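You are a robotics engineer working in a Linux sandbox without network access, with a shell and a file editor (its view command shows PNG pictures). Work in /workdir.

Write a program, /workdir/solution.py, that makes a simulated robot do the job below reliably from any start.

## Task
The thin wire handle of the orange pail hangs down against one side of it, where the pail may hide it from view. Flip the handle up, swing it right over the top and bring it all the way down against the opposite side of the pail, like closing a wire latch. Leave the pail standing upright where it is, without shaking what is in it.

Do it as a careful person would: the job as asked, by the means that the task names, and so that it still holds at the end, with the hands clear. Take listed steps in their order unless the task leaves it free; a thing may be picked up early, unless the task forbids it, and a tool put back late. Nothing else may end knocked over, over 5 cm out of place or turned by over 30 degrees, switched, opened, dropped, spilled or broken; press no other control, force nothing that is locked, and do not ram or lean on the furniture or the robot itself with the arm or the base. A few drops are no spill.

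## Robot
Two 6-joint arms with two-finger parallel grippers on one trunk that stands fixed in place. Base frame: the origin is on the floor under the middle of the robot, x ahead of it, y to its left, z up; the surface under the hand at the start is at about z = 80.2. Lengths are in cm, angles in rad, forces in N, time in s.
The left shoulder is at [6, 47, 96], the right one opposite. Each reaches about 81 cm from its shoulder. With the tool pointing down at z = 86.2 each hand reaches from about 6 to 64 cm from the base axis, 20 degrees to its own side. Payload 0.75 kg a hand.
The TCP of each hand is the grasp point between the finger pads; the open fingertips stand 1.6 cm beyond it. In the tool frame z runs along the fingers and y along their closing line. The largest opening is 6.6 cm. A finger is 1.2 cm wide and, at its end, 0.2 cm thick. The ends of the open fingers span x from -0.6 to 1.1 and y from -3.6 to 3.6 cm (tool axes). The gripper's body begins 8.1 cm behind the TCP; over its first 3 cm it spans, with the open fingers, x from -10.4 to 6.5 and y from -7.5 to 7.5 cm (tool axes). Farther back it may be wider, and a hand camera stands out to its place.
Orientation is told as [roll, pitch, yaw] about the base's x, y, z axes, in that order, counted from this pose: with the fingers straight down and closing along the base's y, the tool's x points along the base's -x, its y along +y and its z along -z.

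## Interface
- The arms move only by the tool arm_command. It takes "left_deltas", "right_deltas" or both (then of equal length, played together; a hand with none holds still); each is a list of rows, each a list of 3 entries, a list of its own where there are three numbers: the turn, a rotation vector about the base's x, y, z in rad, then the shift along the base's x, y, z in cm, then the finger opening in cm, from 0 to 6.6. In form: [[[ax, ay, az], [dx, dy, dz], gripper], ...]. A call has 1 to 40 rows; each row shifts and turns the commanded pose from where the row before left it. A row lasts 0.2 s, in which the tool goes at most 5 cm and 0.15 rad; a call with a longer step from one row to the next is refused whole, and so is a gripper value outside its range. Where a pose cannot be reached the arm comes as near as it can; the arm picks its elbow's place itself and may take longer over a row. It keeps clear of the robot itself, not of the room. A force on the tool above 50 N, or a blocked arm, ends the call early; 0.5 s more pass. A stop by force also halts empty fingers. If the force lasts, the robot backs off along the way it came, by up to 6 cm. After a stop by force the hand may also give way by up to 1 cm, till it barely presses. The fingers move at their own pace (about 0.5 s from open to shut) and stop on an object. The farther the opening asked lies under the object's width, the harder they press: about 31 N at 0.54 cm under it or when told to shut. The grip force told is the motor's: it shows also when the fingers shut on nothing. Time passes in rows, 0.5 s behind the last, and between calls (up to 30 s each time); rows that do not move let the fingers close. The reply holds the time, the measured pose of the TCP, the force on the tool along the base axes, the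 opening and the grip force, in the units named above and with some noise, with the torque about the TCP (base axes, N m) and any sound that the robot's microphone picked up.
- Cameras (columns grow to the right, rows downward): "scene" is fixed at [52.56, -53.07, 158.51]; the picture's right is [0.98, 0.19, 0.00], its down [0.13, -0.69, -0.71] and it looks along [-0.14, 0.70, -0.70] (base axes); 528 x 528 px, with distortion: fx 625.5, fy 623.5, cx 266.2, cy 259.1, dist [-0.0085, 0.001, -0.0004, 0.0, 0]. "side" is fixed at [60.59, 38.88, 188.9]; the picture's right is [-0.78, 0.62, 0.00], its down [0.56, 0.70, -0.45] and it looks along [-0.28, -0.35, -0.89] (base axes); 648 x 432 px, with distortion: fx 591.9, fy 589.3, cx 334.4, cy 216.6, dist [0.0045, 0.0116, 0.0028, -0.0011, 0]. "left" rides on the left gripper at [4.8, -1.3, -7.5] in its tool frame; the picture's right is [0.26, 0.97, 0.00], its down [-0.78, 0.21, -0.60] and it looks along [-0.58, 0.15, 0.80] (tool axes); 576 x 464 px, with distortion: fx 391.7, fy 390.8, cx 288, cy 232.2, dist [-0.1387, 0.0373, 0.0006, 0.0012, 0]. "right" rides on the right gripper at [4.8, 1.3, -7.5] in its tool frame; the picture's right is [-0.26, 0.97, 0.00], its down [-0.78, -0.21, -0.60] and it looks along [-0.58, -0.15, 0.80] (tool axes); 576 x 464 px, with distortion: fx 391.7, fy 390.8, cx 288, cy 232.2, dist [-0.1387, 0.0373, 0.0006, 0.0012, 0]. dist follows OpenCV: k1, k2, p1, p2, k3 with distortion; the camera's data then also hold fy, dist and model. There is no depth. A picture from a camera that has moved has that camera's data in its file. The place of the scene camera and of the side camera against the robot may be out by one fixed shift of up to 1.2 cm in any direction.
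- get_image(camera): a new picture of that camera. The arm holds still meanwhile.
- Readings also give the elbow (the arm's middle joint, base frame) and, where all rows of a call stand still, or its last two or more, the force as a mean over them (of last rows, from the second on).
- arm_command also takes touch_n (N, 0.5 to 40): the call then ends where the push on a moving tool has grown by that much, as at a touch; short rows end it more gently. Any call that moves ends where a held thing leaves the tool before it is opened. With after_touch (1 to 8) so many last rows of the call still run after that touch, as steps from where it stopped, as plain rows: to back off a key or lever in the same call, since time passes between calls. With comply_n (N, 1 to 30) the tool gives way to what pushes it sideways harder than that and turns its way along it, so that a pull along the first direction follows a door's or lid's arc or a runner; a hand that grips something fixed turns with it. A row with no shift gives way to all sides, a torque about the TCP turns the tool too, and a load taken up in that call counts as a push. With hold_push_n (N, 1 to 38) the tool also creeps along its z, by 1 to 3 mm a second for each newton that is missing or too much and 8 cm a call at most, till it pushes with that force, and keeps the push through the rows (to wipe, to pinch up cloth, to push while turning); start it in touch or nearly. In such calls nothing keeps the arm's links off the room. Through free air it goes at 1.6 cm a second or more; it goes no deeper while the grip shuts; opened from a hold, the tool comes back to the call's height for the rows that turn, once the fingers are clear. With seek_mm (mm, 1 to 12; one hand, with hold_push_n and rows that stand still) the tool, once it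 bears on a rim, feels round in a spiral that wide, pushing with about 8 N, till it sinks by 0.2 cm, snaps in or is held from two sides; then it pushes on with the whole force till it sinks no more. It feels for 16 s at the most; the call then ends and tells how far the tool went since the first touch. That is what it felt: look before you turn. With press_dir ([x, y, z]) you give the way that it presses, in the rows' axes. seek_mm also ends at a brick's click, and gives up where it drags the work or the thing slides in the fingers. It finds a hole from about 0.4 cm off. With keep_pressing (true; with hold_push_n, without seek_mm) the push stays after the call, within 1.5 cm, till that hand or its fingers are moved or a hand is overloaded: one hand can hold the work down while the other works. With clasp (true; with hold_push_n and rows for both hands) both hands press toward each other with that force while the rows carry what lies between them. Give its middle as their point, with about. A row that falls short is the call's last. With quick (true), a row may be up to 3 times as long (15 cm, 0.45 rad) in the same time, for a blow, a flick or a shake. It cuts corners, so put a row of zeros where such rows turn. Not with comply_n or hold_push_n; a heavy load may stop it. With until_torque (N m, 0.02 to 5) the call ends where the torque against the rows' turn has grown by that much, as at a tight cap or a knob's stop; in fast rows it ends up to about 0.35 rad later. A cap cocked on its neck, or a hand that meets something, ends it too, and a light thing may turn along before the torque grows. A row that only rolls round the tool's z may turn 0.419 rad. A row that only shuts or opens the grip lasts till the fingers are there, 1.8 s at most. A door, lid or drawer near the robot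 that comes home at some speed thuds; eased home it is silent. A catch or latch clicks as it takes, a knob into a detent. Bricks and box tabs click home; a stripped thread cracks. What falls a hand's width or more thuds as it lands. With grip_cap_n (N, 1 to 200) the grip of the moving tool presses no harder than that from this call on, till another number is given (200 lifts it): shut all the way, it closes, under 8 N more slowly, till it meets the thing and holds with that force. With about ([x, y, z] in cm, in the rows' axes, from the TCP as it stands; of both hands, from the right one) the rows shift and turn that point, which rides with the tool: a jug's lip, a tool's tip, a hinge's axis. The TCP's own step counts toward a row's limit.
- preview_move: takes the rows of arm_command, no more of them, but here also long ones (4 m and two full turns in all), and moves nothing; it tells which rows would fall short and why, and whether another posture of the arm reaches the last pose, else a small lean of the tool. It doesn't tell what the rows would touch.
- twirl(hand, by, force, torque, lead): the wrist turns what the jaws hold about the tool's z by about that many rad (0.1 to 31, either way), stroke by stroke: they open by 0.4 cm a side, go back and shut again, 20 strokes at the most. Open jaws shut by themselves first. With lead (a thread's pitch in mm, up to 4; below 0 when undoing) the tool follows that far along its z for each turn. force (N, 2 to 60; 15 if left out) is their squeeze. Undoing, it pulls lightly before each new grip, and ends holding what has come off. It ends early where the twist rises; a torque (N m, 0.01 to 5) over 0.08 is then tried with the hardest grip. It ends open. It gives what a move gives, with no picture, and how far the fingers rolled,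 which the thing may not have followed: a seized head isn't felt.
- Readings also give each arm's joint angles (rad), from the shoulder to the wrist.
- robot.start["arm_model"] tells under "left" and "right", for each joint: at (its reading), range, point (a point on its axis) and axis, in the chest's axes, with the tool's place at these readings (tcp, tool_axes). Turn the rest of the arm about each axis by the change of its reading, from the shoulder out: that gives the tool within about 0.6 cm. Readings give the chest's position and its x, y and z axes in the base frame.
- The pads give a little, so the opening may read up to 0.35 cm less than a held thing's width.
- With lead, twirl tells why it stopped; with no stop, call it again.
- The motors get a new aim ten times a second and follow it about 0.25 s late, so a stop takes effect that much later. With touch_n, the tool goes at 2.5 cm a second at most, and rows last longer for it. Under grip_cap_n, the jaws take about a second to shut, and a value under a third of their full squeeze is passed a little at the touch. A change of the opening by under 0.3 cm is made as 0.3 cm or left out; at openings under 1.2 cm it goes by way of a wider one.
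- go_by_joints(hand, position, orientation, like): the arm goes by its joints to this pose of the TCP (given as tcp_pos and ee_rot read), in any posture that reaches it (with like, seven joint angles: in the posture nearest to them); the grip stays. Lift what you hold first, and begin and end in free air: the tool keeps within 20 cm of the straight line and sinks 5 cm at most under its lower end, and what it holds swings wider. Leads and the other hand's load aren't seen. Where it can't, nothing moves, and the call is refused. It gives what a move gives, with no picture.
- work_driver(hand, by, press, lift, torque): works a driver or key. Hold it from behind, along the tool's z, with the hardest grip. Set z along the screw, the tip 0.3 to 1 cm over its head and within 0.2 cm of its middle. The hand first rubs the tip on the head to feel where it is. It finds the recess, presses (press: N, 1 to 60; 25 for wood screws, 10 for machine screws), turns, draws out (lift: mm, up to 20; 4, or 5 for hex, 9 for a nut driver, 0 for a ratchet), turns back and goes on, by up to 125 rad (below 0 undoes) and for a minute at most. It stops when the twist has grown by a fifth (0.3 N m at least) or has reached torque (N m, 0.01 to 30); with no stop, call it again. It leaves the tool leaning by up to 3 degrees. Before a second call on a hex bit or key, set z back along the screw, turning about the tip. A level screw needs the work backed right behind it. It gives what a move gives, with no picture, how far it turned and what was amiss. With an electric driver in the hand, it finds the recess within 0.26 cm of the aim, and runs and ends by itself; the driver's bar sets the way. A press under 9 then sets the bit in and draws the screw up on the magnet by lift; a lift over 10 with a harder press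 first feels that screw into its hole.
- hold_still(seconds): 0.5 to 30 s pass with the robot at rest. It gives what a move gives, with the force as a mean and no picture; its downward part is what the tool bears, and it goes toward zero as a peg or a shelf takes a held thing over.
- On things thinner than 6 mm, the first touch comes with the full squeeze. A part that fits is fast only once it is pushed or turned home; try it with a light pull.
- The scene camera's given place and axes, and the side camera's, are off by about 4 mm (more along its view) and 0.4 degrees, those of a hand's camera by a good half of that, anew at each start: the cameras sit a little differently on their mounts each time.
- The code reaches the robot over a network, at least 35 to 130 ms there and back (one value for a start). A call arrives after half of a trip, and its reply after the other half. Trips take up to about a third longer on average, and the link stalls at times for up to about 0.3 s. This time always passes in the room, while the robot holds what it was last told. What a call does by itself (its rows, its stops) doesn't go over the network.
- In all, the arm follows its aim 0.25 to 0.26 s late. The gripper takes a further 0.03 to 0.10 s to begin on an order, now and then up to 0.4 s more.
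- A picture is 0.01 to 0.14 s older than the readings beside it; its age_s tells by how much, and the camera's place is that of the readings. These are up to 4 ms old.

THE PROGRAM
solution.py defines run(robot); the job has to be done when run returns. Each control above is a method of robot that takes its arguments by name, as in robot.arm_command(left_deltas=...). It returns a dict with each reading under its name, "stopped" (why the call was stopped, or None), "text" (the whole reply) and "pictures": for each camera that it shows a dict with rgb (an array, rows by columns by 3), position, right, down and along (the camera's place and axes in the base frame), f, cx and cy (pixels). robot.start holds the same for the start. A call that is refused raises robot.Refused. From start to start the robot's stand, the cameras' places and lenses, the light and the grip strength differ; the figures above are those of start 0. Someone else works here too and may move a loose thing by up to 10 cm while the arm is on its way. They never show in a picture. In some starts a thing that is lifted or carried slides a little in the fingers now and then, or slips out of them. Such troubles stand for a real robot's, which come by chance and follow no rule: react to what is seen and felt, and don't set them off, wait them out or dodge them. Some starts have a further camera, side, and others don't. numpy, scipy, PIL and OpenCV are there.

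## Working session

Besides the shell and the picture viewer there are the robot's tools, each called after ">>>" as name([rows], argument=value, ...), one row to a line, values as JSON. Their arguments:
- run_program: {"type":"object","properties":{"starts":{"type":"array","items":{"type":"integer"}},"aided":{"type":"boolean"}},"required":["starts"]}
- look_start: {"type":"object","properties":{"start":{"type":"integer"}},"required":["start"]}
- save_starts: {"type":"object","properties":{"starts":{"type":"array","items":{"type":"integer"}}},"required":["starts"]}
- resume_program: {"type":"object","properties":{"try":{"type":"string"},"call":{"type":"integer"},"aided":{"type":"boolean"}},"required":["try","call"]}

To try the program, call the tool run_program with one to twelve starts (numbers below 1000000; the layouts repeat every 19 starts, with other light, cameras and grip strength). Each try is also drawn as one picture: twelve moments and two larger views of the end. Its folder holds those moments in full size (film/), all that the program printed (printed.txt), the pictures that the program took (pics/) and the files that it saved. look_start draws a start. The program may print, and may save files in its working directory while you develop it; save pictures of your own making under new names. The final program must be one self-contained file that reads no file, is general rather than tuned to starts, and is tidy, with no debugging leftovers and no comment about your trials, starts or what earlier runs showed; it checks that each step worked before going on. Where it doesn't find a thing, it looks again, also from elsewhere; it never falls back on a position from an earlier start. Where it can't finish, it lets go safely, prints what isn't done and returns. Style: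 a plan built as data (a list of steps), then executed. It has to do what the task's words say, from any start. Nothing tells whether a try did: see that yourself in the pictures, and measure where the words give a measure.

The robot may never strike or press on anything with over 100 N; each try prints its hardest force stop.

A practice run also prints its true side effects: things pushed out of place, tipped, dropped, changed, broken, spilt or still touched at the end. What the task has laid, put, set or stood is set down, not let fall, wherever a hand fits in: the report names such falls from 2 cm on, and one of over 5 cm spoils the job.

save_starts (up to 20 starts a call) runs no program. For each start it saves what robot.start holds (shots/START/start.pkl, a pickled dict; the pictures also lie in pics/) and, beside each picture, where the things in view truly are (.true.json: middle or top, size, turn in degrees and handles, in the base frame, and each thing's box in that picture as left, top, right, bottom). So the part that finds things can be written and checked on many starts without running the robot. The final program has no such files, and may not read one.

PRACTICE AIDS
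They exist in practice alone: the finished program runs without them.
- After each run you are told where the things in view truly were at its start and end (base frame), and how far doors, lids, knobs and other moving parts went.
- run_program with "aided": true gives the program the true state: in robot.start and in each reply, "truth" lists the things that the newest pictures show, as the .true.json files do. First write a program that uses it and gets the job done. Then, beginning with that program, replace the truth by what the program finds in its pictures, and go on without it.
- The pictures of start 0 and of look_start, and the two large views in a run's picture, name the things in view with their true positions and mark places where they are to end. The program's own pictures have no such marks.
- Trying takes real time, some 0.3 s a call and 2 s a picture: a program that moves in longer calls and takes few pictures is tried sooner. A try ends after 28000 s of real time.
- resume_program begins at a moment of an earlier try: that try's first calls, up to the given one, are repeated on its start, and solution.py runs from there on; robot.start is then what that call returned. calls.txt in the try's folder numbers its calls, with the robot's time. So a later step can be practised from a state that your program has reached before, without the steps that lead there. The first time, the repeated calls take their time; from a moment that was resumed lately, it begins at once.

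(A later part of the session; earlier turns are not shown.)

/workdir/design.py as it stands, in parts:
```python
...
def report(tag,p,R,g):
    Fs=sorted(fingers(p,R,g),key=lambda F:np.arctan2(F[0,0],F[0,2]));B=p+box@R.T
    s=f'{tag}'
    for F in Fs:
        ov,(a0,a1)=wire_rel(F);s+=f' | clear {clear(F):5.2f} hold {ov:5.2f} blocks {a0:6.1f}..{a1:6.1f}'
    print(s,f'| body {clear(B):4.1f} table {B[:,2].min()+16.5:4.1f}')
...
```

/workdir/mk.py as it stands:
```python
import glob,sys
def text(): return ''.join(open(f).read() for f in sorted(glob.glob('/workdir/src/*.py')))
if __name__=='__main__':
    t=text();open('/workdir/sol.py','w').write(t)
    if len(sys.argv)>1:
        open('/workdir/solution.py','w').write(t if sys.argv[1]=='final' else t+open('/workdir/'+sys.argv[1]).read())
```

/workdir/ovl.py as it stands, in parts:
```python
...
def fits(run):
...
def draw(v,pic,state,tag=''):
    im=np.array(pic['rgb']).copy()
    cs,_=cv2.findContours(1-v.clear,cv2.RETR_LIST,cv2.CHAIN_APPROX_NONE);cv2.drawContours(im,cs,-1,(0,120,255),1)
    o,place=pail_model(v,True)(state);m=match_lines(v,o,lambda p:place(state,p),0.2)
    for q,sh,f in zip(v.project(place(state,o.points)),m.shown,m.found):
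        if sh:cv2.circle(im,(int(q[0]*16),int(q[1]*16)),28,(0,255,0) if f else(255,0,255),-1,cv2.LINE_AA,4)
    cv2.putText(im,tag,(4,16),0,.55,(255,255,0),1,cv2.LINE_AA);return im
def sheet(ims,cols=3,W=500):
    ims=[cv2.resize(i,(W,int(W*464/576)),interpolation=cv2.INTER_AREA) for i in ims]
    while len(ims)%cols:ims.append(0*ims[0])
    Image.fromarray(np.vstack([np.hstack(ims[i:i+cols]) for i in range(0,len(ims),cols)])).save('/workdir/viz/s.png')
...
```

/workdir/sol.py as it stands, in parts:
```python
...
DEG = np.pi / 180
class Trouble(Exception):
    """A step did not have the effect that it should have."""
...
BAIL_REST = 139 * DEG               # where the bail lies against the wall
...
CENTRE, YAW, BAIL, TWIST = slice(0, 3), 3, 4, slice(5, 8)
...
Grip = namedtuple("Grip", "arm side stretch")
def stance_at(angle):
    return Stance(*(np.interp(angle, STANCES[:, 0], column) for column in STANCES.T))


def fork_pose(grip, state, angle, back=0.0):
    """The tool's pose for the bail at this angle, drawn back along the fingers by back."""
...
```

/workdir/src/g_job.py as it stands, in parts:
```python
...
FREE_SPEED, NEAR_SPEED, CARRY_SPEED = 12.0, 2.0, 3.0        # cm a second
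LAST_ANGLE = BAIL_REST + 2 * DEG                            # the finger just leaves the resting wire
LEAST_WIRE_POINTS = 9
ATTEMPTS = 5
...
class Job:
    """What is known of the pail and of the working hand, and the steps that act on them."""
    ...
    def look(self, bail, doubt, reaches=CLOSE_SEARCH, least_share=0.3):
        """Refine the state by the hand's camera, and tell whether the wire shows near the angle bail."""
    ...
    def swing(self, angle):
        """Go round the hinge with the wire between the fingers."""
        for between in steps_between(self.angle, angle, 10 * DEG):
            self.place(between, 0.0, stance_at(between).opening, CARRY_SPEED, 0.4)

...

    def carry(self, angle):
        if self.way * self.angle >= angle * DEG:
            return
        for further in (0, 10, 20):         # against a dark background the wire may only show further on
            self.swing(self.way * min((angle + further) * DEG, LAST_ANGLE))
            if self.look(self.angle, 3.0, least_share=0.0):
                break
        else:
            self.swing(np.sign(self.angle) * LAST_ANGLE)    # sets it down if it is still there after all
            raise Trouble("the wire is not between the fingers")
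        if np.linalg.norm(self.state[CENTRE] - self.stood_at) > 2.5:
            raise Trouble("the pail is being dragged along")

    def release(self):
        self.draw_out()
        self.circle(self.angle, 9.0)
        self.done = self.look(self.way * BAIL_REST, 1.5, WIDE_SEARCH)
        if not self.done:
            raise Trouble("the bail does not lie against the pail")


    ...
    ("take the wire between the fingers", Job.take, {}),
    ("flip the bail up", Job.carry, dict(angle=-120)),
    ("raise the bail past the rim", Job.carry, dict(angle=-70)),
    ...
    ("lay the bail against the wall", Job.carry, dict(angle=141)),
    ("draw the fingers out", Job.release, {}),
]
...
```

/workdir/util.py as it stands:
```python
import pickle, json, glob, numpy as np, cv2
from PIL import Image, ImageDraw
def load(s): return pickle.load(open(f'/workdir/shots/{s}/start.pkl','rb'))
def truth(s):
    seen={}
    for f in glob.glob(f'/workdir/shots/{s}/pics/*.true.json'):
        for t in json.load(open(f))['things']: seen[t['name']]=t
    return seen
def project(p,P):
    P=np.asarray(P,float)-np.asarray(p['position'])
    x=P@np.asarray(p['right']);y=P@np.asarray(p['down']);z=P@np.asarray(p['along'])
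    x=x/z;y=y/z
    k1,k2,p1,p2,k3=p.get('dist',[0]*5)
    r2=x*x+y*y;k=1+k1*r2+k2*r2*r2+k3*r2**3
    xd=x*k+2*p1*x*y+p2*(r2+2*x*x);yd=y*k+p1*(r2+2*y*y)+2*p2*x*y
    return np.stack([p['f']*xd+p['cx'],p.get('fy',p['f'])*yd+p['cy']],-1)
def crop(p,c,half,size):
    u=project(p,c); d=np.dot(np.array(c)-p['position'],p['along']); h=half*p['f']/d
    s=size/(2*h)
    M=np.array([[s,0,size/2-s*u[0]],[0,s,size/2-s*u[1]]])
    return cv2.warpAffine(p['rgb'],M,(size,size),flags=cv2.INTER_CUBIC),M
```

>>> run_program(starts=[5013,5011,777019,5004], aided=true)

```text
start 5013: the program ran to its end; ended at 111 s after 74 calls; force stops 0; side effects: none; picture: runs/011_start5013/film.png
truly, at the start (base frame, cm): wire bail middle [63.7, -16.3, 90.1], turned to -139.0 degrees (shut 139.0, open 0.0); vice jaw middle [34.7, 69.0, 86.8], slid to 0.0 (shut 0.0, open 8.0); vice screw bar middle [27.3, 69.8, 84.4], turned to 0.0 degrees (shut 0.0, open 200.0); paint pail middle [58.4, -15.8, 89.3], turned -96.0 degrees
truly, at the end (base frame, cm): wire bail middle [53.1, -15.2, 90.1], turned to 139.0 degrees (shut 139.0, open 0.0); vice jaw middle [34.7, 69.0, 86.8], slid to 0.0 (shut 0.0, open 8.0); vice screw bar middle [27.3, 69.8, 84.4], turned to 0.0 degrees (shut 0.0, open 200.0); paint pail middle [58.4, -15.8, 89.3], turned -96.0 degrees
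truly, parts that move: wire bail turns from 139 (shut) to 0 (open) degrees: -139 at the start, -139 to 139 on the way, 139 at the end; vice jaw slides from 0 (shut) to 80 (open) mm: 0 at the start, 0 to 0 on the way, 0 at the end; vice screw bar turns from 0 (shut) to 200 (open) degrees: 0 at the start, 0 to 0 on the way, 0 at the end
5.8  96.3] -5.8 -31.7
== lower the bail to the rim {'angle': 80}
   look#56 t=80 body 51 wire 17 share 0.60 centre [ 57.35 -14.97  95.55] d [-0.16  0.19 -0.1 ] yaw,bail,twist [ -5.25 -79.8   -2.48   0.19   0.6 ] | true [ 58.4 -15.8  96.3] -5.8 -79.0
== lower the bail along the wall {'angle': 120}
   look#61 t=87 body 90 wire 27 share 0.82 centre [ 57.32 -15.1   95.45] d [-0.03 -0.13 -0.1 ] yaw,bail,twist [  -4.82 -121.14   -2.33    0.1     0.86] | true [ 58.4 -15.8  96.3] -5.8 -120.7
== lay the bail against the wall {'angle': 141}
   look#65 t=90 body 83 wire 27 share 0.79 centre [ 57.41 -15.18  95.42] d [ 0.09 -0.08 -0.03] yaw,bail,twist [  -4.67 -139.05   -2.34    0.01    1.03] | true [ 58.4 -15.8  96.3] -5.8 -139.0
== draw the fingers out {}
   look#68 t=94 body 96 wire 24 share 0.74 centre [ 57.44 -15.19  95.43] d [ 0.03 -0.01  0.  ] yaw,bail,twist [  -4.47 -138.89   -2.37    0.27    1.07] | true [ 58.4 -15.8  96.3] -5.8 -139.0
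The bail lies against the opposite side of the pail.
............................................................................................................................................................................................................................................................................................................................................................................................................................................................................................................................................................................................................................................................................................................................................................................................................................................................................................................................................................................................................................................................................................................................................................................................................................................................................................................................................................................................................................................................................................................................................................

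start 5011: the program ran to its end; ended at 441 s after 284 calls; force stops 0; side effects: none; picture: runs/011_start5011/film.png
truly, at the start (base frame, cm): wire bail middle [63.1, -14.7, 89.5], turned to -139.0 degrees (shut 139.0, open 0.0); vice jaw middle [32.9, 70.2, 86.1], slid to 0.0 (shut 0.0, open 8.0); paint pail middle [57.8, -14.3, 88.6], turned -95.0 degrees; vice screw bar middle [25.5, 70.8, 83.7], turned to 0.0 degrees (shut 0.0, open 200.0)
truly, at the end (base frame, cm): wire bail middle [63.1, -14.8, 89.5], turned to -139.0 degrees (shut 139.0, open 0.0); vice jaw middle [32.9, 70.2, 86.1], slid to 0.0 (shut 0.0, open 8.0); paint pail middle [57.8, -14.3, 88.6], turned -95.0 degrees; vice screw bar middle [25.5, 70.8, 83.7], turned to 0.0 degrees (shut 0.0, open 200.0)
truly, parts that move: wire bail turns from 139 (shut) to 0 (open) degrees: -139 at the start, -139 to -49.8 on the way, -139 at the end; vice jaw slides from 0 (shut) to 80 (open) mm: 0 at the start, 0 to 0 on the way, 0 at the end; vice screw bar turns from 0 (shut) to 200 (open) degrees: 0 at the start, 0 to 0 on the way, 0 at the end
le': -120}
   look#254 t=395 body 35 wire 23 share 0.57 centre [ 58.83 -15.67  96.49] d [-0.02 -0.05  0.06] yaw,bail,twist [ -5.74 122.     1.71  -2.31  -1.9 ] | true [ 57.8 -14.3  95.6] -5.1 121.5
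== raise the bail past the rim {'angle': -70}
      reach [0.54 0.15]
   look#261 t=404 body 5 wire 6 share 0.26 centre [ 58.59 -15.67  96.45] d [-0.24  0.   -0.05] yaw,bail,twist [-5.7  71.81  1.75 -2.18 -1.81] | true [ 57.8 -14.3  95.6] -5.1 71.9
   look#264 t=406 body 26 wire 6 share 0.49 centre [ 58.62 -15.6   96.64] d [0.03 0.07 0.2 ] yaw,bail,twist [-5.75 63.35  1.87 -2.19 -2.03] | true [ 57.8 -14.3  95.6] -5.1 63.2
   look#266 t=408 body 33 wire 5 share 0.79 centre [ 58.76 -15.69  96.71] d [ 0.13 -0.08  0.07] yaw,bail,twist [-5.75 49.33  1.74 -2.29 -2.04] | true [ 57.8 -14.3  95.6] -5.1 49.8
      reach [0.83 0.41 0.21]
Could not raise the bail past the rim: the wire is not between the fingers.
      reach [0.65]
Not done: the bail does not lie against the opposite side of the pail.
............................................................................................................................................................................................................................................................................................................................................................................................................................................................................................................................................................................................................................................................................................................................................................................................................................................................................................................................................................................................................................................................................................................................................................................................................................................................................................................................................................................................................................................................................................................................................................

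start 777019: the program ran to its end; ended at 439 s after 276 calls; force stops 0; side effects: none; picture: runs/011_start777019/film.png
truly, at the start (base frame, cm): wire bail middle [63.1, -14.7, 89.5], turned to -139.0 degrees (shut 139.0, open 0.0); vice jaw middle [32.9, 70.2, 86.1], slid to 0.0 (shut 0.0, open 8.0); vice screw bar middle [25.5, 70.8, 83.7], turned to 0.0 degrees (shut 0.0, open 200.0); paint pail middle [57.8, -14.3, 88.6], turned -95.0 degrees
truly, at the end (base frame, cm): wire bail middle [63.1, -14.8, 89.5], turned to -139.0 degrees (shut 139.0, open 0.0); vice jaw middle [32.9, 70.2, 86.1], slid to 0.0 (shut 0.0, open 8.0); vice screw bar middle [25.5, 70.8, 83.7], turned to 0.0 degrees (shut 0.0, open 200.0)
truly, parts that move: wire bail turns from 139 (shut) to 0 (open) degrees: -139 at the start, -139 to -50.1 on the way, -139 at the end; vice jaw slides from 0 (shut) to 80 (open) mm: 0 at the start, 0 to 0 on the way, 0 at the end; vice screw bar turns from 0 (shut) to 200 (open) degrees: 0 at the start, 0 to 0 on the way, 0 at the end
.8 -14.3  95.6] -5.1 139.0
== flip the bail up {'angle': -120}
   look#249 t=395 body 42 wire 21 share 0.64 centre [ 58.85 -15.66  96.49] d [-0.04 -0.05  0.07] yaw,bail,twist [ -5.73 121.38   2.13  -2.39  -1.9 ] | true [ 57.8 -14.3  95.6] -5.1 120.9
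== raise the bail past the rim {'angle': -70}
   look#255 t=402 body 21 wire 5 share 0.66 centre [ 58.58 -15.67  96.45] d [-0.26 -0.01 -0.04] yaw,bail,twist [-5.73 72.45  2.08 -2.44 -1.79] | true [ 57.8 -14.3  95.6] -5.1 72.1
   look#258 t=405 body 34 wire 4 share 0.57 centre [ 58.78 -15.62  96.57] d [0.2  0.05 0.12] yaw,bail,twist [-5.76 60.27  2.01 -2.13 -2.01] | true [ 57.8 -14.3  95.6] -5.1 61.0
   look#260 t=407 body 33 wire 5 share 0.79 centre [ 58.8  -15.63  96.63] d [ 0.02 -0.01  0.06] yaw,bail,twist [-5.69 51.64  1.99 -2.16 -1.93] | true [ 57.8 -14.3  95.6] -5.1 52.6
Could not raise the bail past the rim: the wire is not between the fingers.
      reach [0.51]
Not done: the bail does not lie against the opposite side of the pail.
............................................................................................................................................................................................................................................................................................................................................................................................................................................................................................................................................................................................................................................................................................................................................................................................................................................................................................................................................................................................................................................................................................................................................................................................................................................................................................................................................................................................................................................................................................................................................................

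start 5004: the program ran to its end; ended at 110 s after 71 calls; force stops 0; side effects: none; picture: runs/011_start5004/film.png
truly, at the start (base frame, cm): wire bail middle [60.7, -7.6, 89.8], turned to -139.0 degrees (shut 139.0, open 0.0); vice jaw middle [26.3, 75.7, 86.4], slid to 0.0 (shut 0.0, open 8.0); old toothbrush middle [57.6, 52.5, 80.3], turned -7.0 degrees
truly, at the end (base frame, cm): wire bail middle [50.0, -7.2, 89.8], turned to 139.0 degrees (shut 139.0, open 0.0); vice jaw middle [26.3, 75.7, 86.4], slid to 0.0 (shut 0.0, open 8.0); old toothbrush middle [57.6, 52.5, 80.3], turned -7.0 degrees
truly, parts that move: wire bail turns from 139 (shut) to 0 (open) degrees: -139 at the start, -139 to 139 on the way, 139 at the end; vice jaw slides from 0 (shut) to 80 (open) mm: 0 at the start, 0 to 0 on the way, 0 at the end; vice screw bar turns from 0 (shut) to 200 (open) degrees: 0 at the start, 0 to 0 on the way, 0 at the end
   2.21  -2.34] | true [55.4 -7.4 95.9] -2.3 -35.0
== lower the bail to the rim {'angle': 80}
   look#53 t=79 body 47 wire 15 share 0.59 centre [55.7  -8.19 96.  ] d [-0.11 -0.14 -0.05] yaw,bail,twist [ -2.62 -78.73   0.67   2.41  -2.57] | true [55.4 -7.4 95.9] -2.3 -78.4
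== lower the bail along the wall {'angle': 120}
   look#58 t=85 body 89 wire 21 share 0.82 centre [55.74 -8.12 95.89] d [ 0.04  0.07 -0.11] yaw,bail,twist [  -2.6  -120.83    0.28    2.15   -2.39] | true [55.4 -7.4 95.9] -2.3 -121.0
== lay the bail against the wall {'angle': 141}
   look#62 t=89 body 90 wire 25 share 0.83 centre [55.8  -7.96 95.91] d [0.06 0.17 0.03] yaw,bail,twist [  -2.63 -139.03    0.01    2.01   -2.69] | true [55.4 -7.4 95.9] -2.3 -139.0
== draw the fingers out {}
   look#65 t=94 body 104 wire 24 share 0.79 centre [55.83 -7.95 95.93] d [0.03 0.01 0.02] yaw,bail,twist [  -2.36 -139.01   -0.14    1.77   -2.63] | true [55.4 -7.4 95.9] -2.3 -139.0
The bail lies against the opposite side of the pail.
............................................................................................................................................................................................................................................................................................................................................................................................................................................................................................................................................................................................................................................................................................................................................................................................................................................................................................................................................................................................................................................................................................................................................................................................................................................................................................................................................................................................................................................................................................................................................................
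```

```bash
cd /workdir && cat > t16.py <<'E'
import sys,ovl,numpy as np
from sol import *
ims=[]
for a in sys.argv[1:]:
    run,r=a.split(':');F=ovl.fits(run)
    for k in eval(r):
        f=F[k];ims.append(ovl.draw(f['view'],f['pic'],f['state'],f"{run[9:]} #{f['n']} bail {f['state'][BAIL]/DEG:.0f}"))
ovl.sheet(ims,3,576)
E
python3 t16.py 011_start5011:7,8,9 011_start777019:7,8,9
```

```text
(no output)
```

View /workdir/viz/s.png

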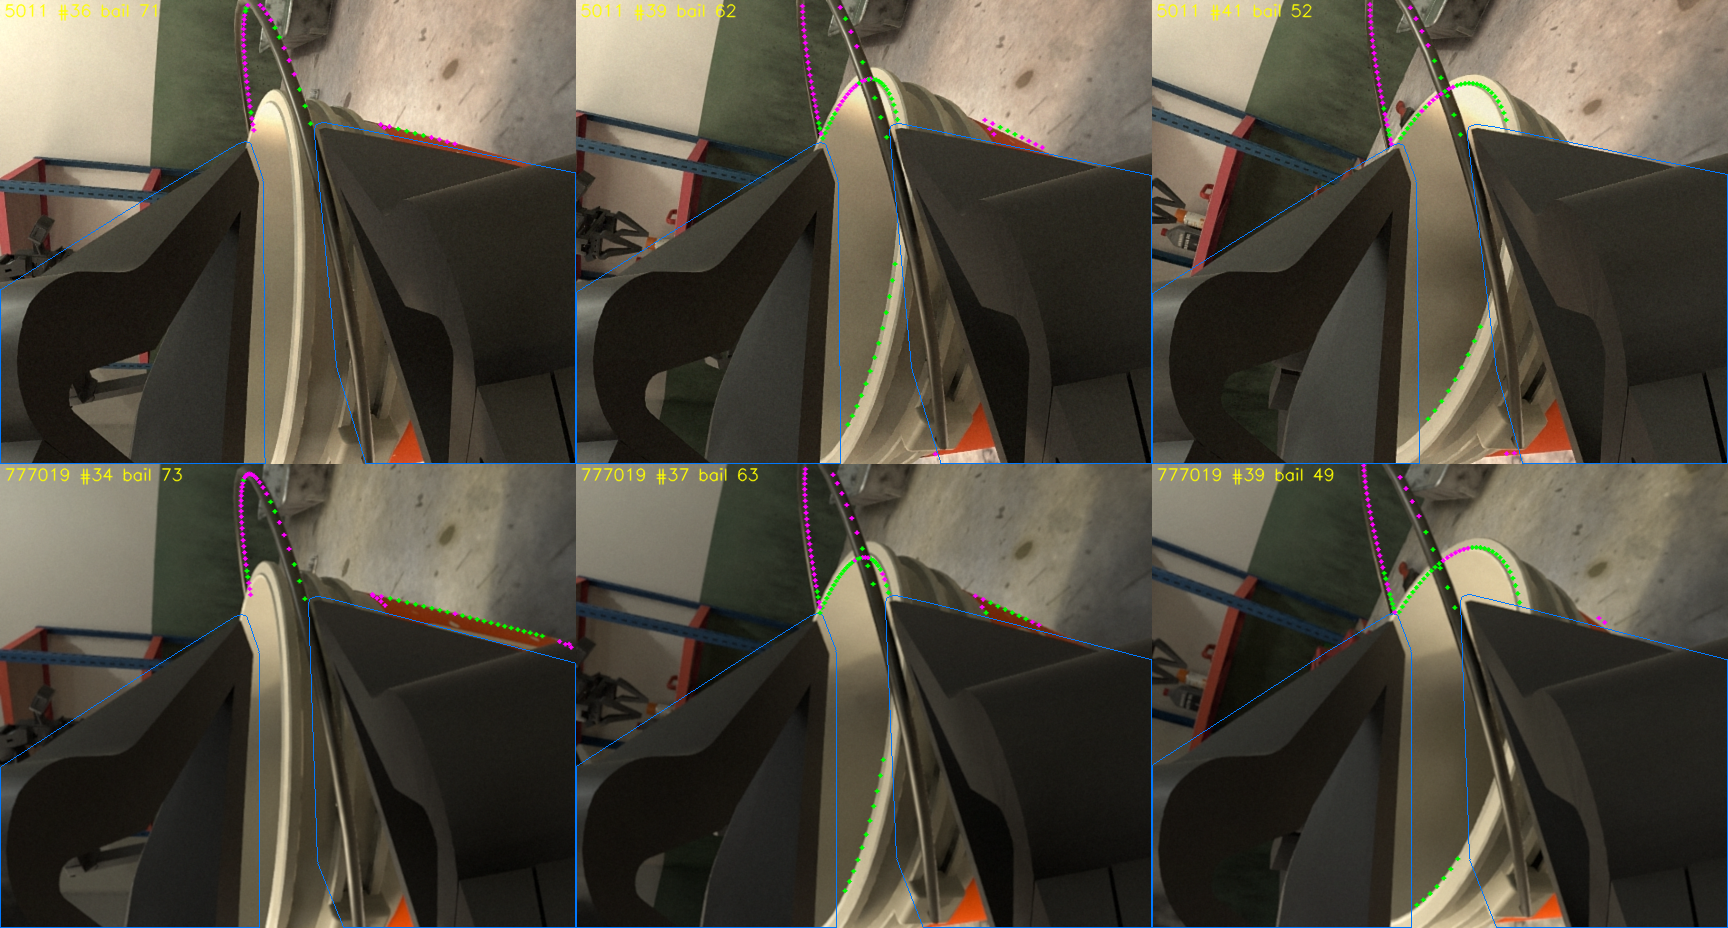

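```bash
cd /workdir && python3 - <<'E'
p='src/g_job.py';s=open(p).read()
old=s[s.index("    def carry(self, angle):"):s.index("    def release(self):")]
new='''    def carry(self, angles):
        """Swing on through these angles; against a dark wall the wire need not show at each of them."""
        seen = []
        for angle in np.array(angles) * DEG:
            if angle > self.way * self.angle:
                self.swing(self.way * angle)
                seen.append(self.look(self.angle, 3.0, least_share=0.0))
                if np.linalg.norm(self.state[CENTRE] - self.stood_at) > 2.5:
                    raise Trouble("the pail is being dragged along")
        if seen and not any(seen):
            if abs(self.angle) < LOWEST_EMPTY:
                self.swing(np.sign(self.angle) * LOWEST_EMPTY)      # lowers it if it is there after all
            raise Trouble("the wire is not between the fingers")

'''
s=s.replace(old,new)
old=s[s.index('    ("flip the bail up"'):s.index('    ("draw the fingers out"')]
new='''    ("flip the bail up", Job.carry, dict(angles=[-122, -105])),
    ("swing the bail over the top", Job.carry, dict(angles=[-75, -35, 35, 80])),
    ("bring the bail down", Job.carry, dict(angles=[105, 124])),
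    ("lay the bail against the wall", Job.carry, dict(angles=[141])),
'''
s=s.replace(old,new)
s=s.replace("LAST_ANGLE = BAIL_REST + 2 * DEG                            # the finger just leaves the resting wire\n","LOWEST_EMPTY = 125 * DEG                                    # lower, an empty fork would press on a resting bail\n")
open(p,'w').write(s)
E
python3 mk.py dbg.py; python3 - <<'E'
from design import *
st=np.zeros(8)
for extra in(0,20,30,35):
  print('extra',extra)
  for th in [139,130,122,105,90,78,50,20,-20,-50]:
    report(f'{th:4d}',*fork_pose(Grip(None,-1,extra*DEG),st,th*DEG),stance_at(th*DEG).opening)
E
```

```text
extra 0
 139 | clear  0.85 hold  1.45 blocks  110.2.. 127.2 | clear  0.88 hold  0.65 blocks  140.1.. 151.6 | body  5.1 table  5.9
 130 | clear  1.20 hold  1.47 blocks  103.1.. 118.2 | clear  1.12 hold  0.84 blocks  131.4.. 143.1 | body  4.7 table  6.0
 122 | clear  1.49 hold  1.46 blocks   96.3.. 110.4 | clear  1.43 hold  0.96 blocks  123.6.. 134.9 | body  4.5 table  6.4
 105 | clear  1.32 hold  1.39 blocks   80.3..  94.6 | clear  2.05 hold  1.00 blocks  106.5.. 116.9 | body  4.5 table  8.6
  90 | clear  1.36 hold  1.32 blocks   67.1..  81.1 | clear  1.71 hold  1.05 blocks   91.4.. 100.3 | body  4.7 table 10.4
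  78 | clear  0.99 hold  1.40 blocks   54.9..  69.9 | clear  1.68 hold  1.04 blocks   79.0..  87.7 | body  5.0 table 11.9
  50 | clear  3.34 hold  1.49 blocks   29.1..  43.4 | clear  2.17 hold  1.05 blocks   50.2..  58.0 | body  6.2 table 15.0
  20 | clear  5.12 hold  1.33 blocks    4.2..  15.2 | clear  4.50 hold  1.03 blocks   20.6..  27.5 | body  7.7 table 15.7
 -20 | clear  4.47 hold  1.11 blocks  -28.7.. -20.9 | clear  5.17 hold  1.02 blocks  -14.5..  -7.3 | body  8.7 table 15.7
 -50 | clear  2.16 hold  1.07 blocks  -57.7.. -50.8 | clear  3.42 hold  1.19 blocks  -42.8.. -33.7 | body  8.2 table 15.5
extra 20
 139 | clear  1.18 hold  1.17 blocks  109.1.. 131.0 | clear  0.93 hold  0.66 blocks  139.3.. 155.4 | body  2.6 table  5.9
 130 | clear  1.57 hold  1.14 blocks  100.5.. 120.8 | clear  1.28 hold  0.77 blocks  130.6.. 147.7 | body  2.0 table  6.0
 122 | clear  1.54 hold  1.12 blocks   92.4.. 111.8 | clear  1.66 hold  0.82 blocks  122.9.. 140.3 | body  1.6 table  6.5
 105 | clear  1.59 hold  1.15 blocks   72.4..  94.7 | clear  2.32 hold  0.80 blocks  106.3.. 121.0 | body  1.3 table  8.8
  90 | clear  1.35 hold  1.16 blocks   55.7..  81.6 | clear  1.99 hold  0.80 blocks   91.3.. 103.4 | body  1.2 table 10.3
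  78 | clear  1.12 hold  1.35 blocks   41.6..  70.4 | clear  1.99 hold  0.79 blocks   78.1..  88.7 | body  2.1 table 11.9
  50 | clear  3.24 hold  1.58 blocks   18.6..  43.6 | clear  2.26 hold  0.86 blocks   49.1..  57.7 | body  4.3 table 14.6
  20 | clear  5.09 hold  1.47 blocks   -0.4..  15.6 | clear  4.53 hold  0.91 blocks   19.5..  26.9 | body  7.0 table 15.6
 -20 | clear  4.46 hold  1.15 blocks  -29.7.. -20.5 | clear  5.16 hold  0.88 blocks  -14.4..  -8.3 | body  8.9 table 15.7
 -50 | clear  2.16 hold  1.08 blocks  -57.8.. -50.7 | clear  3.42 hold  1.12 blocks  -42.6.. -34.4 | body  8.6 table 15.5
extra 30
 139 | clear  1.36 hold  0.97 blocks  106.9.. 135.0 | clear  0.99 hold  0.63 blocks  139.5.. 161.2 | body  0.9 table  5.9
 130 | clear  1.42 hold  0.92 blocks   97.9.. 123.9 | clear  1.29 hold  0.70 blocks  130.4.. 154.6 | body  0.2 table  6.0
 122 | clear  1.46 hold  0.90 blocks   87.2.. 113.9 | clear  1.59 hold  0.71 blocks  122.7.. 147.1 | body -0.2 table  6.5
 105 | clear  1.26 hold  1.01 blocks   59.8..  94.7 | clear  2.08 hold  0.64 blocks  106.4.. 125.9 | body -0.6 table  8.7
  90 | clear  0.96 hold  1.09 blocks   36.7..  81.9 | clear  1.80 hold  0.63 blocks   91.1.. 105.8 | body -0.7 table 10.2
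  78 | clear  1.01 hold  1.33 blocks   25.6..  70.5 | clear  1.96 hold  0.61 blocks   77.3..  89.2 | body  0.3 table 11.9
  50 | clear  3.16 hold  1.59 blocks    8.8..  43.3 | clear  2.32 hold  0.73 blocks   47.8..  57.7 | body  3.2 table 14.3
  20 | clear  5.07 hold  1.51 blocks   -3.5..  15.9 | clear  4.54 hold  0.83 blocks   19.2..  26.9 | body  6.5 table 15.6
 -20 | clear  4.46 hold  1.16 blocks  -29.9.. -20.3 | clear  5.16 hold  0.80 blocks  -14.5..  -8.5 | body  9.1 table 15.7
 -50 | clear  2.15 hold  1.08 blocks  -57.9.. -50.7 | clear  3.42 hold  1.08 blocks  -42.6.. -35.0 | body  8.9 table 15.5
extra 35
 139 | clear  1.22 hold  0.86 blocks  104.9.. 138.7 | clear  0.96 hold  0.61 blocks  139.3.. 166.3 | body  0.0 table  5.9
 130 | clear  1.19 hold  0.80 blocks   94.5.. 126.4 | clear  1.18 hold  0.65 blocks  130.4.. 161.1 | body -0.6 table  6.0
 122 | clear  1.41 hold  0.78 blocks   83.2.. 115.8 | clear  1.42 hold  0.66 blocks  122.7.. 154.8 | body -0.9 table  6.5
 105 | clear  0.96 hold  0.99 blocks   48.5..  94.7 | clear  1.86 hold  0.60 blocks  106.4.. 129.4 | body -1.3 table  8.7
  90 | clear  0.71 hold  1.17 blocks   37.1..  81.9 | clear  1.58 hold  0.58 blocks   90.9.. 108.3 | body -1.7 table 10.1
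  78 | clear  0.82 hold  1.42 blocks   27.2..  70.5 | clear  1.84 hold  0.52 blocks   76.1..  89.2 | body -0.6 table 11.9
  50 | clear  3.12 hold  1.59 blocks    1.2..  43.4 | clear  2.36 hold  0.65 blocks   47.1..  57.7 | body  2.7 table 14.1
  20 | clear  5.06 hold  1.53 blocks   -4.7..  16.1 | clear  4.55 hold  0.79 blocks   19.0..  27.0 | body  6.2 table 15.6
 -20 | clear  4.46 hold  1.16 blocks  -30.0.. -20.2 | clear  5.15 hold  0.76 blocks  -14.6..  -8.6 | body  9.2 table 15.7
 -50 | clear  2.15 hold  1.08 blocks  -57.9.. -50.6 | clear  3.42 hold  1.06 blocks  -42.6.. -35.0 | body  9.0 table 15.5
```

>>> run_program(starts=[5011,777019,5015,5008,777015,5018,777007,5003], aided=true)

```text
start 5011: the program ran to its end; ended at 114 s after 75 calls; force stops 0; side effects: none; picture: runs/012_start5011/film.png
truly, at the start (base frame, cm): wire bail middle [63.1, -14.7, 89.5], turned to -139.0 degrees (shut 139.0, open 0.0); vice jaw middle [32.9, 70.2, 86.1], slid to 0.0 (shut 0.0, open 8.0); paint pail middle [57.8, -14.3, 88.6], turned -95.0 degrees; vice screw bar middle [25.5, 70.8, 83.7], turned to 0.0 degrees (shut 0.0, open 200.0)
truly, at the end (base frame, cm): wire bail middle [52.5, -13.8, 89.5], turned to 139.0 degrees (shut 139.0, open 0.0); vice jaw middle [32.9, 70.2, 86.1], slid to 0.0 (shut 0.0, open 8.0); paint pail middle [57.8, -14.3, 88.6], turned -95.0 degrees; vice screw bar middle [25.5, 70.8, 83.7], turned to 0.0 degrees (shut 0.0, open 200.0)
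truly, parts that move: wire bail turns from 139 (shut) to 0 (open) degrees: -139 at the start, -139 to 139 on the way, 139 at the end; vice jaw slides from 0 (shut) to 80 (open) mm: 0 at the start, 0 to 0 on the way, 0 at the end; vice screw bar turns from 0 (shut) to 200 (open) degrees: 0 at the start, 0 to 0 on the way, 0 at the end
   2.29  -2.25  -1.38] | true [ 57.8 -14.3  95.6] -5.1 -79.8
== bring the bail down {'angles': [105, 124]}
   look#60 t=87 body 60 wire 21 share 0.57 centre [ 59.08 -15.65  96.41] d [ 0.1   0.07 -0.14] yaw,bail,twist [  -6.16 -104.91    2.18   -2.38   -1.27] | true [ 57.8 -14.3  95.6] -5.1 -104.8
   look#63 t=90 body 58 wire 29 share 0.64 centre [ 59.15 -15.53  96.41] d [ 0.07  0.12 -0.  ] yaw,bail,twist [  -6.33 -124.91    1.87   -2.19   -1.4 ] | true [ 57.8 -14.3  95.6] -5.1 -124.8
== lay the bail against the wall {'angles': [141]}
   look#66 t=93 body 61 wire 24 share 0.73 centre [ 59.07 -15.4   96.42] d [-0.08  0.13  0.01] yaw,bail,twist [  -6.22 -139.1     2.     -2.3    -1.48] | true [ 57.8 -14.3  95.6] -5.1 -139.0
== draw the fingers out {}
   look#69 t=97 body 90 wire 21 share 0.73 centre [ 59.09 -15.35  96.45] d [0.02 0.05 0.03] yaw,bail,twist [  -5.97 -139.16    2.13   -2.85   -1.56] | true [ 57.8 -14.3  95.6] -5.1 -139.0
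The bail lies against the opposite side of the pail.
............................................................................................................................................................................................................................................................................................................................................................................................................................................................................................................................................................................................................................................................................................................................................................................................................................................................................................................................................................................................................................................................................................................................................................................................................................................................................................................................................................................................................................................................................................................................................................

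start 777019: the program ran to its end; ended at 115 s after 76 calls; force stops 0; side effects: none; picture: runs/012_start777019/film.png
truly, at the start (base frame, cm): wire bail middle [63.1, -14.7, 89.5], turned to -139.0 degrees (shut 139.0, open 0.0); vice jaw middle [32.9, 70.2, 86.1], slid to 0.0 (shut 0.0, open 8.0); vice screw bar middle [25.5, 70.8, 83.7], turned to 0.0 degrees (shut 0.0, open 200.0); paint pail middle [57.8, -14.3, 88.6], turned -95.0 degrees
truly, at the end (base frame, cm): wire bail middle [52.5, -13.8, 89.5], turned to 139.0 degrees (shut 139.0, open 0.0); vice jaw middle [32.9, 70.2, 86.1], slid to 0.0 (shut 0.0, open 8.0); vice screw bar middle [25.5, 70.8, 83.7], turned to 0.0 degrees (shut 0.0, open 200.0)
truly, parts that move: wire bail turns from 139 (shut) to 0 (open) degrees: -139 at the start, -139 to 139 on the way, 139 at the end; vice jaw slides from 0 (shut) to 80 (open) mm: 0 at the start, 0 to 0 on the way, 0 at the end; vice screw bar turns from 0 (shut) to 200 (open) degrees: 0 at the start, 0 to 0 on the way, 0 at the end
   1.9   -2.32  -1.19] | true [ 57.8 -14.3  95.6] -4.6 -78.6
== bring the bail down {'angles': [105, 124]}
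   look#61 t=88 body 77 wire 19 share 0.74 centre [ 59.13 -15.64  96.38] d [ 0.13  0.06 -0.16] yaw,bail,twist [  -6.01 -104.48    1.76   -2.38   -1.15] | true [ 57.8 -14.3  95.6] -4.6 -104.4
   look#64 t=91 body 76 wire 25 share 0.82 centre [ 59.14 -15.5   96.38] d [ 0.01  0.14 -0.01] yaw,bail,twist [  -6.14 -125.69    1.74   -2.44   -1.35] | true [ 57.8 -14.3  95.6] -4.6 -125.6
== lay the bail against the wall {'angles': [141]}
   look#67 t=94 body 63 wire 25 share 0.72 centre [ 59.12 -15.42  96.38] d [-0.03  0.07  0.  ] yaw,bail,twist [  -6.09 -138.98    1.77   -2.52   -1.43] | true [ 57.8 -14.3  95.6] -4.6 -139.0
== draw the fingers out {}
   look#70 t=98 body 94 wire 23 share 0.74 centre [ 59.15 -15.38  96.42] d [0.04 0.04 0.04] yaw,bail,twist [  -5.77 -139.03    1.82   -2.87   -1.53] | true [ 57.8 -14.3  95.6] -4.6 -139.0
The bail lies against the opposite side of the pail.
............................................................................................................................................................................................................................................................................................................................................................................................................................................................................................................................................................................................................................................................................................................................................................................................................................................................................................................................................................................................................................................................................................................................................................................................................................................................................................................................................................................................................................................................................................................................................................

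start 5015: the program ran to its end; ended at 158 s after 92 calls; force stops 0; side effects: none; picture: runs/012_start5015/film.png
truly, at the start (base frame, cm): wire bail middle [62.7, -16.3, 90.5], turned to -139.0 degrees (shut 139.0, open 0.0); vice jaw middle [34.9, 69.4, 87.1], slid to 0.0 (shut 0.0, open 8.0); vice screw bar middle [27.5, 70.3, 84.7], turned to 0.0 degrees (shut 0.0, open 200.0); paint pail middle [57.4, -15.7, 89.6], turned -97.0 degrees
truly, at the end (base frame, cm): wire bail middle [52.3, -15.1, 90.5], turned to 139.0 degrees (shut 139.0, open 0.0); vice jaw middle [34.9, 69.4, 87.1], slid to 0.0 (shut 0.0, open 8.0); vice screw bar middle [27.5, 70.3, 84.7], turned to 0.0 degrees (shut 0.0, open 200.0)
truly, parts that move: wire bail turns from 139 (shut) to 0 (open) degrees: -139 at the start, -139 to 139 on the way, 139 at the end; vice jaw slides from 0 (shut) to 80 (open) mm: 0 at the start, 0 to 0 on the way, 0 at the end; vice screw bar turns from 0 (shut) to 200 (open) degrees: 0 at the start, 0 to 0 on the way, 0 at the end
 [  -7.49 -106.18    1.26   -0.21   -0.05] | true [ 57.6 -15.4  96.6] -2.9 -104.9
   look#67 t=97 body 82 wire 8 share 0.83 centre [ 58.35 -16.    97.11] d [ 0.02  0.06 -0.03] yaw,bail,twist [  -7.27 -123.93    1.28   -0.33    0.07] | true [ 57.6 -15.4  96.6] -2.9 -122.8
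== lay the bail against the wall {'angles': [141]}
   look#70 t=100 body 79 wire 6 share 0.86 centre [ 58.31 -15.93  97.14] d [-0.04  0.07  0.04] yaw,bail,twist [  -7.16 -140.33    1.3    -0.38    0.1 ] | true [ 57.6 -15.4  96.6] -2.9 -138.2
Could not lay the bail against the wall: the wire is not between the fingers.
== find the pail {}
   state [ 57.71 -15.71  96.43] [  -7.16 -140.33    0.      0.      0.  ] ('right', np.float64(5.0))
== bring a hand beside the pail {}
   state [ 57.71 -15.71  96.43] [  -7.16 -140.33    0.      0.      0.  ] ('right', np.float64(0.0))
== see that the pail is still there {}
== find the bail {}
      reach [0.46]
      reach [0.45]
The bail lies against the opposite side of the pail.
............................................................................................................................................................................................................................................................................................................................................................................................................................................................................................................................................................................................................................................................................................................................................................................................................................................................................................................................................................................................................................................................................................................................................................................................................................................................................................................................................................................................................................................................................................................................................................

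start 5008: the program ran to its end; ended at 120 s after 76 calls; force stops 0; side effects: none; picture: runs/012_start5008/film.png
truly, at the start (base frame, cm): wire bail middle [63.4, -17.5, 91.2], turned to -139.0 degrees (shut 139.0, open 0.0); vice jaw middle [35.5, 68.2, 87.9], slid to 0.0 (shut 0.0, open 8.0); vice screw bar middle [28.1, 69.0, 85.5], turned to 0.0 degrees (shut 0.0, open 200.0)
truly, at the end (base frame, cm): wire bail middle [52.8, -16.3, 91.2], turned to 139.0 degrees (shut 139.0, open 0.0); vice jaw middle [35.5, 68.2, 87.9], slid to 0.0 (shut 0.0, open 8.0); vice screw bar middle [28.1, 69.0, 85.5], turned to 0.0 degrees (shut 0.0, open 200.0)
truly, parts that move: wire bail turns from 139 (shut) to 0 (open) degrees: -139 at the start, -139 to 139 on the way, 139 at the end; vice jaw slides from 0 (shut) to 80 (open) mm: 0 at the start, 0 to 0 on the way, 0 at the end; vice screw bar turns from 0 (shut) to 200 (open) degrees: 0 at the start, 0 to 0 on the way, 0 at the end
  1.06   2.68  -0.96] | true [ 58.1 -16.9  97.4] -6.3 -81.3
== bring the bail down {'angles': [105, 124]}
   look#61 t=92 body 82 wire 19 share 0.77 centre [ 58.45 -17.49  97.46] d [-0.02 -0.06  0.01] yaw,bail,twist [  -7.14 -105.84    0.7     2.66   -0.88] | true [ 58.1 -16.9  97.4] -6.3 -105.9
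   look#64 t=95 body 75 wire 23 share 0.85 centre [ 58.5  -17.46  97.44] d [ 0.06  0.03 -0.02] yaw,bail,twist [  -7.04 -124.53    0.4     2.57   -0.79] | true [ 58.1 -16.9  97.4] -6.3 -124.8
== lay the bail against the wall {'angles': [141]}
   look#67 t=98 body 73 wire 25 share 0.83 centre [ 58.54 -17.38  97.47] d [0.03 0.08 0.03] yaw,bail,twist [  -7.09 -138.88    0.23    2.48   -1.05] | true [ 58.1 -16.9  97.4] -6.3 -139.0
== draw the fingers out {}
   look#70 t=102 body 97 wire 22 share 0.78 centre [ 58.57 -17.31  97.46] d [ 0.04  0.06 -0.01] yaw,bail,twist [  -6.83 -138.97    0.19    2.35   -1.14] | true [ 58.1 -16.9  97.4] -6.3 -139.0
The bail lies against the opposite side of the pail.
............................................................................................................................................................................................................................................................................................................................................................................................................................................................................................................................................................................................................................................................................................................................................................................................................................................................................................................................................................................................................................................................................................................................................................................................................................................................................................................................................................................................................................................................................................................................................................

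start 777015: the program ran to its end; ended at 114 s after 76 calls; force stops 0; side effects: none; picture: runs/012_start777015/film.png
truly, at the start (base frame, cm): wire bail middle [59.6, 8.4, 90.2], turned to -139.0 degrees (shut 139.0, open 0.0); paint pail middle [54.3, 8.1, 89.3], turned -86.0 degrees
truly, at the end (base frame, cm): wire bail middle [49.0, 7.7, 90.2], turned to 139.0 degrees (shut 139.0, open 0.0); paint pail middle [54.3, 8.1, 89.3], turned -86.0 degrees
truly, parts that move: wire bail turns from 139 (shut) to 0 (open) degrees: -139 at the start, -139 to 139 on the way, 139 at the end
 3.01 -82.53  -0.85   2.48  -2.09] | true [54.3  8.1 96.3] 4.0 -82.0
== bring the bail down {'angles': [105, 124]}
   look#61 t=87 body 74 wire 26 share 0.63 centre [54.    7.62 96.64] d [0.03 0.1  0.03] yaw,bail,twist [   2.8  -105.59   -0.87    2.5    -2.18] | true [54.3  8.1 96.3] 4.0 -105.4
   look#64 t=91 body 77 wire 33 share 0.69 centre [53.99  7.67 96.66] d [-0.    0.05  0.02] yaw,bail,twist [   2.84 -125.95   -0.71    2.56   -2.19] | true [54.3  8.1 96.3] 4.0 -125.6
== lay the bail against the wall {'angles': [141]}
   look#67 t=93 body 78 wire 22 share 0.75 centre [54.02  7.7  96.59] d [ 0.03  0.03 -0.08] yaw,bail,twist [   2.83 -138.95   -0.59    2.67   -2.22] | true [54.3  8.1 96.3] 4.0 -139.0
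== draw the fingers out {}
   look#70 t=97 body 103 wire 23 share 0.78 centre [54.03  7.66 96.6 ] d [ 0.01 -0.04  0.01] yaw,bail,twist [   2.7  -138.92   -0.45    2.9    -2.28] | true [54.3  8.1 96.3] 4.0 -139.0
      reach [0.62]
The bail lies against the opposite side of the pail.
............................................................................................................................................................................................................................................................................................................................................................................................................................................................................................................................................................................................................................................................................................................................................................................................................................................................................................................................................................................................................................................................................................................................................................................................................................................................................................................................................................................................................................................................................................................................................................

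start 5018: the program ran to its end; ended at 115 s after 77 calls; force stops 0; side effects: none; picture: runs/012_start5018/film.png
truly, at the start (base frame, cm): wire bail middle [60.1, 9.8, 91.0], turned to -139.0 degrees (shut 139.0, open 0.0)
truly, at the end (base frame, cm): wire bail middle [49.4, 8.9, 91.0], turned to 139.0 degrees (shut 139.0, open 0.0)
truly, parts that move: wire bail turns from 139 (shut) to 0 (open) degrees: -139 at the start, -139 to 139 on the way, 139 at the end
aw,bail,twist [  4.45 -81.15  -2.6   -1.32  -1.15] | true [54.8  9.3 97.2] 4.0 -80.8
== bring the bail down {'angles': [105, 124]}
   look#62 t=88 body 66 wire 23 share 0.62 centre [55.63  9.79 98.15] d [ 0.11  0.   -0.03] yaw,bail,twist [   4.22 -105.74   -2.76   -1.36   -1.22] | true [54.8  9.3 97.2] 4.0 -105.5
   look#65 t=91 body 64 wire 29 share 0.71 centre [55.66  9.81 98.14] d [ 0.03  0.02 -0.01] yaw,bail,twist [   4.31 -125.47   -2.73   -1.14   -1.15] | true [54.8  9.3 97.2] 4.0 -125.2
== lay the bail against the wall {'angles': [141]}
   look#68 t=94 body 53 wire 22 share 0.61 centre [55.6   9.73 98.1 ] d [-0.06 -0.08 -0.05] yaw,bail,twist [   4.18 -138.88   -2.7    -1.08   -1.22] | true [54.8  9.3 97.2] 4.0 -139.0
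== draw the fingers out {}
   look#71 t=98 body 104 wire 23 share 0.81 centre [55.62  9.73 98.09] d [ 0.02  0.   -0.01] yaw,bail,twist [   4.02 -139.03   -2.62   -1.25   -1.2 ] | true [54.8  9.3 97.2] 4.0 -139.0
The bail lies against the opposite side of the pail.
............................................................................................................................................................................................................................................................................................................................................................................................................................................................................................................................................................................................................................................................................................................................................................................................................................................................................................................................................................................................................................................................................................................................................................................................................................................................................................................................................................................................................................................................................................................................................................

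start 777007: the program ran to its end; ended at 116 s after 77 calls; force stops 0; side effects: none; picture: runs/012_start777007/film.png
truly, at the start (base frame, cm): wire bail middle [60.1, 9.8, 91.0], turned to -139.0 degrees (shut 139.0, open 0.0); paint pail middle [54.7, 9.4, 90.2], turned -86.0 degrees
truly, at the end (base frame, cm): wire bail middle [49.4, 8.9, 91.0], turned to 139.0 degrees (shut 139.0, open 0.0); paint pail middle [54.7, 9.4, 90.2], turned -86.0 degrees
truly, parts that move: wire bail turns from 139 (shut) to 0 (open) degrees: -139 at the start, -139 to 139 on the way, 139 at the end
.13 -80.12  -2.39  -1.3   -0.97] | true [54.7  9.4 97.2] 4.6 -80.2
== bring the bail down {'angles': [105, 124]}
   look#62 t=89 body 70 wire 23 share 0.61 centre [55.57  9.87 98.21] d [ 0.07  0.1  -0.03] yaw,bail,twist [   4.79 -106.35   -2.78   -1.16   -1.12] | true [54.7  9.4 97.2] 4.6 -106.0
   look#65 t=92 body 69 wire 29 share 0.73 centre [55.56  9.83 98.16] d [-0.   -0.04 -0.05] yaw,bail,twist [   4.77 -125.68   -2.82   -1.07   -1.13] | true [54.7  9.4 97.2] 4.6 -125.5
== lay the bail against the wall {'angles': [141]}
   look#68 t=94 body 55 wire 24 share 0.62 centre [55.51  9.79 98.13] d [-0.05 -0.05 -0.03] yaw,bail,twist [   4.68 -138.89   -2.83   -1.03   -1.21] | true [54.7  9.4 97.2] 4.6 -139.0
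== draw the fingers out {}
   look#71 t=99 body 99 wire 22 share 0.80 centre [55.53  9.75 98.08] d [ 0.02 -0.03 -0.04] yaw,bail,twist [   4.53 -139.1    -2.71   -1.2    -1.18] | true [54.7  9.4 97.2] 4.6 -139.0
      reach [0.57]
The bail lies against the opposite side of the pail.
............................................................................................................................................................................................................................................................................................................................................................................................................................................................................................................................................................................................................................................................................................................................................................................................................................................................................................................................................................................................................................................................................................................................................................................................................................................................................................................................................................................................................................................................................................................................................................

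start 5003: the program ran to its end; ended at 119 s after 77 calls; force stops 0; side effects: none; picture: runs/012_start5003/film.png
truly, at the start (base frame, cm): wire bail middle [63.5, 11.0, 90.0], turned to -139.0 degrees (shut 139.0, open 0.0)
truly, at the end (base frame, cm): wire bail middle [52.9, 11.6, 90.0], turned to 139.0 degrees (shut 139.0, open 0.0)
truly, parts that move: wire bail turns from 139 (shut) to 0 (open) degrees: -139 at the start, -139 to 139 on the way, 139 at the end
bail,twist [ -3.38 -82.11  -1.18   0.46  -0.37] | true [58.2 11.3 96.2] -3.4 -81.5
== bring the bail down {'angles': [105, 124]}
   look#62 t=92 body 75 wire 25 share 0.64 centre [58.55 11.57 96.68] d [0.04 0.04 0.01] yaw,bail,twist [  -3.52 -106.61   -1.21    0.55   -0.44] | true [58.2 11.3 96.2] -3.4 -106.2
   look#65 t=95 body 76 wire 31 share 0.70 centre [58.57 11.57 96.67] d [ 0.01 -0.   -0.01] yaw,bail,twist [  -3.55 -126.29   -1.16    0.59   -0.46] | true [58.2 11.3 96.2] -3.4 -126.0
== lay the bail against the wall {'angles': [141]}
   look#68 t=98 body 72 wire 23 share 0.71 centre [58.59 11.56 96.63] d [ 0.03 -0.01 -0.04] yaw,bail,twist [  -3.64 -139.02   -1.17    0.57   -0.49] | true [58.2 11.3 96.2] -3.4 -139.0
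== draw the fingers out {}
   look#71 t=102 body 100 wire 21 share 0.80 centre [58.58 11.46 96.7 ] d [-0.01 -0.1   0.07] yaw,bail,twist [  -3.76 -138.99   -1.22    0.48   -0.57] | true [58.2 11.3 96.2] -3.4 -139.0
The bail lies against the opposite side of the pail.
............................................................................................................................................................................................................................................................................................................................................................................................................................................................................................................................................................................................................................................................................................................................................................................................................................................................................................................................................................................................................................................................................................................................................................................................................................................................................................................................................................................................................................................................................................................................................................
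```

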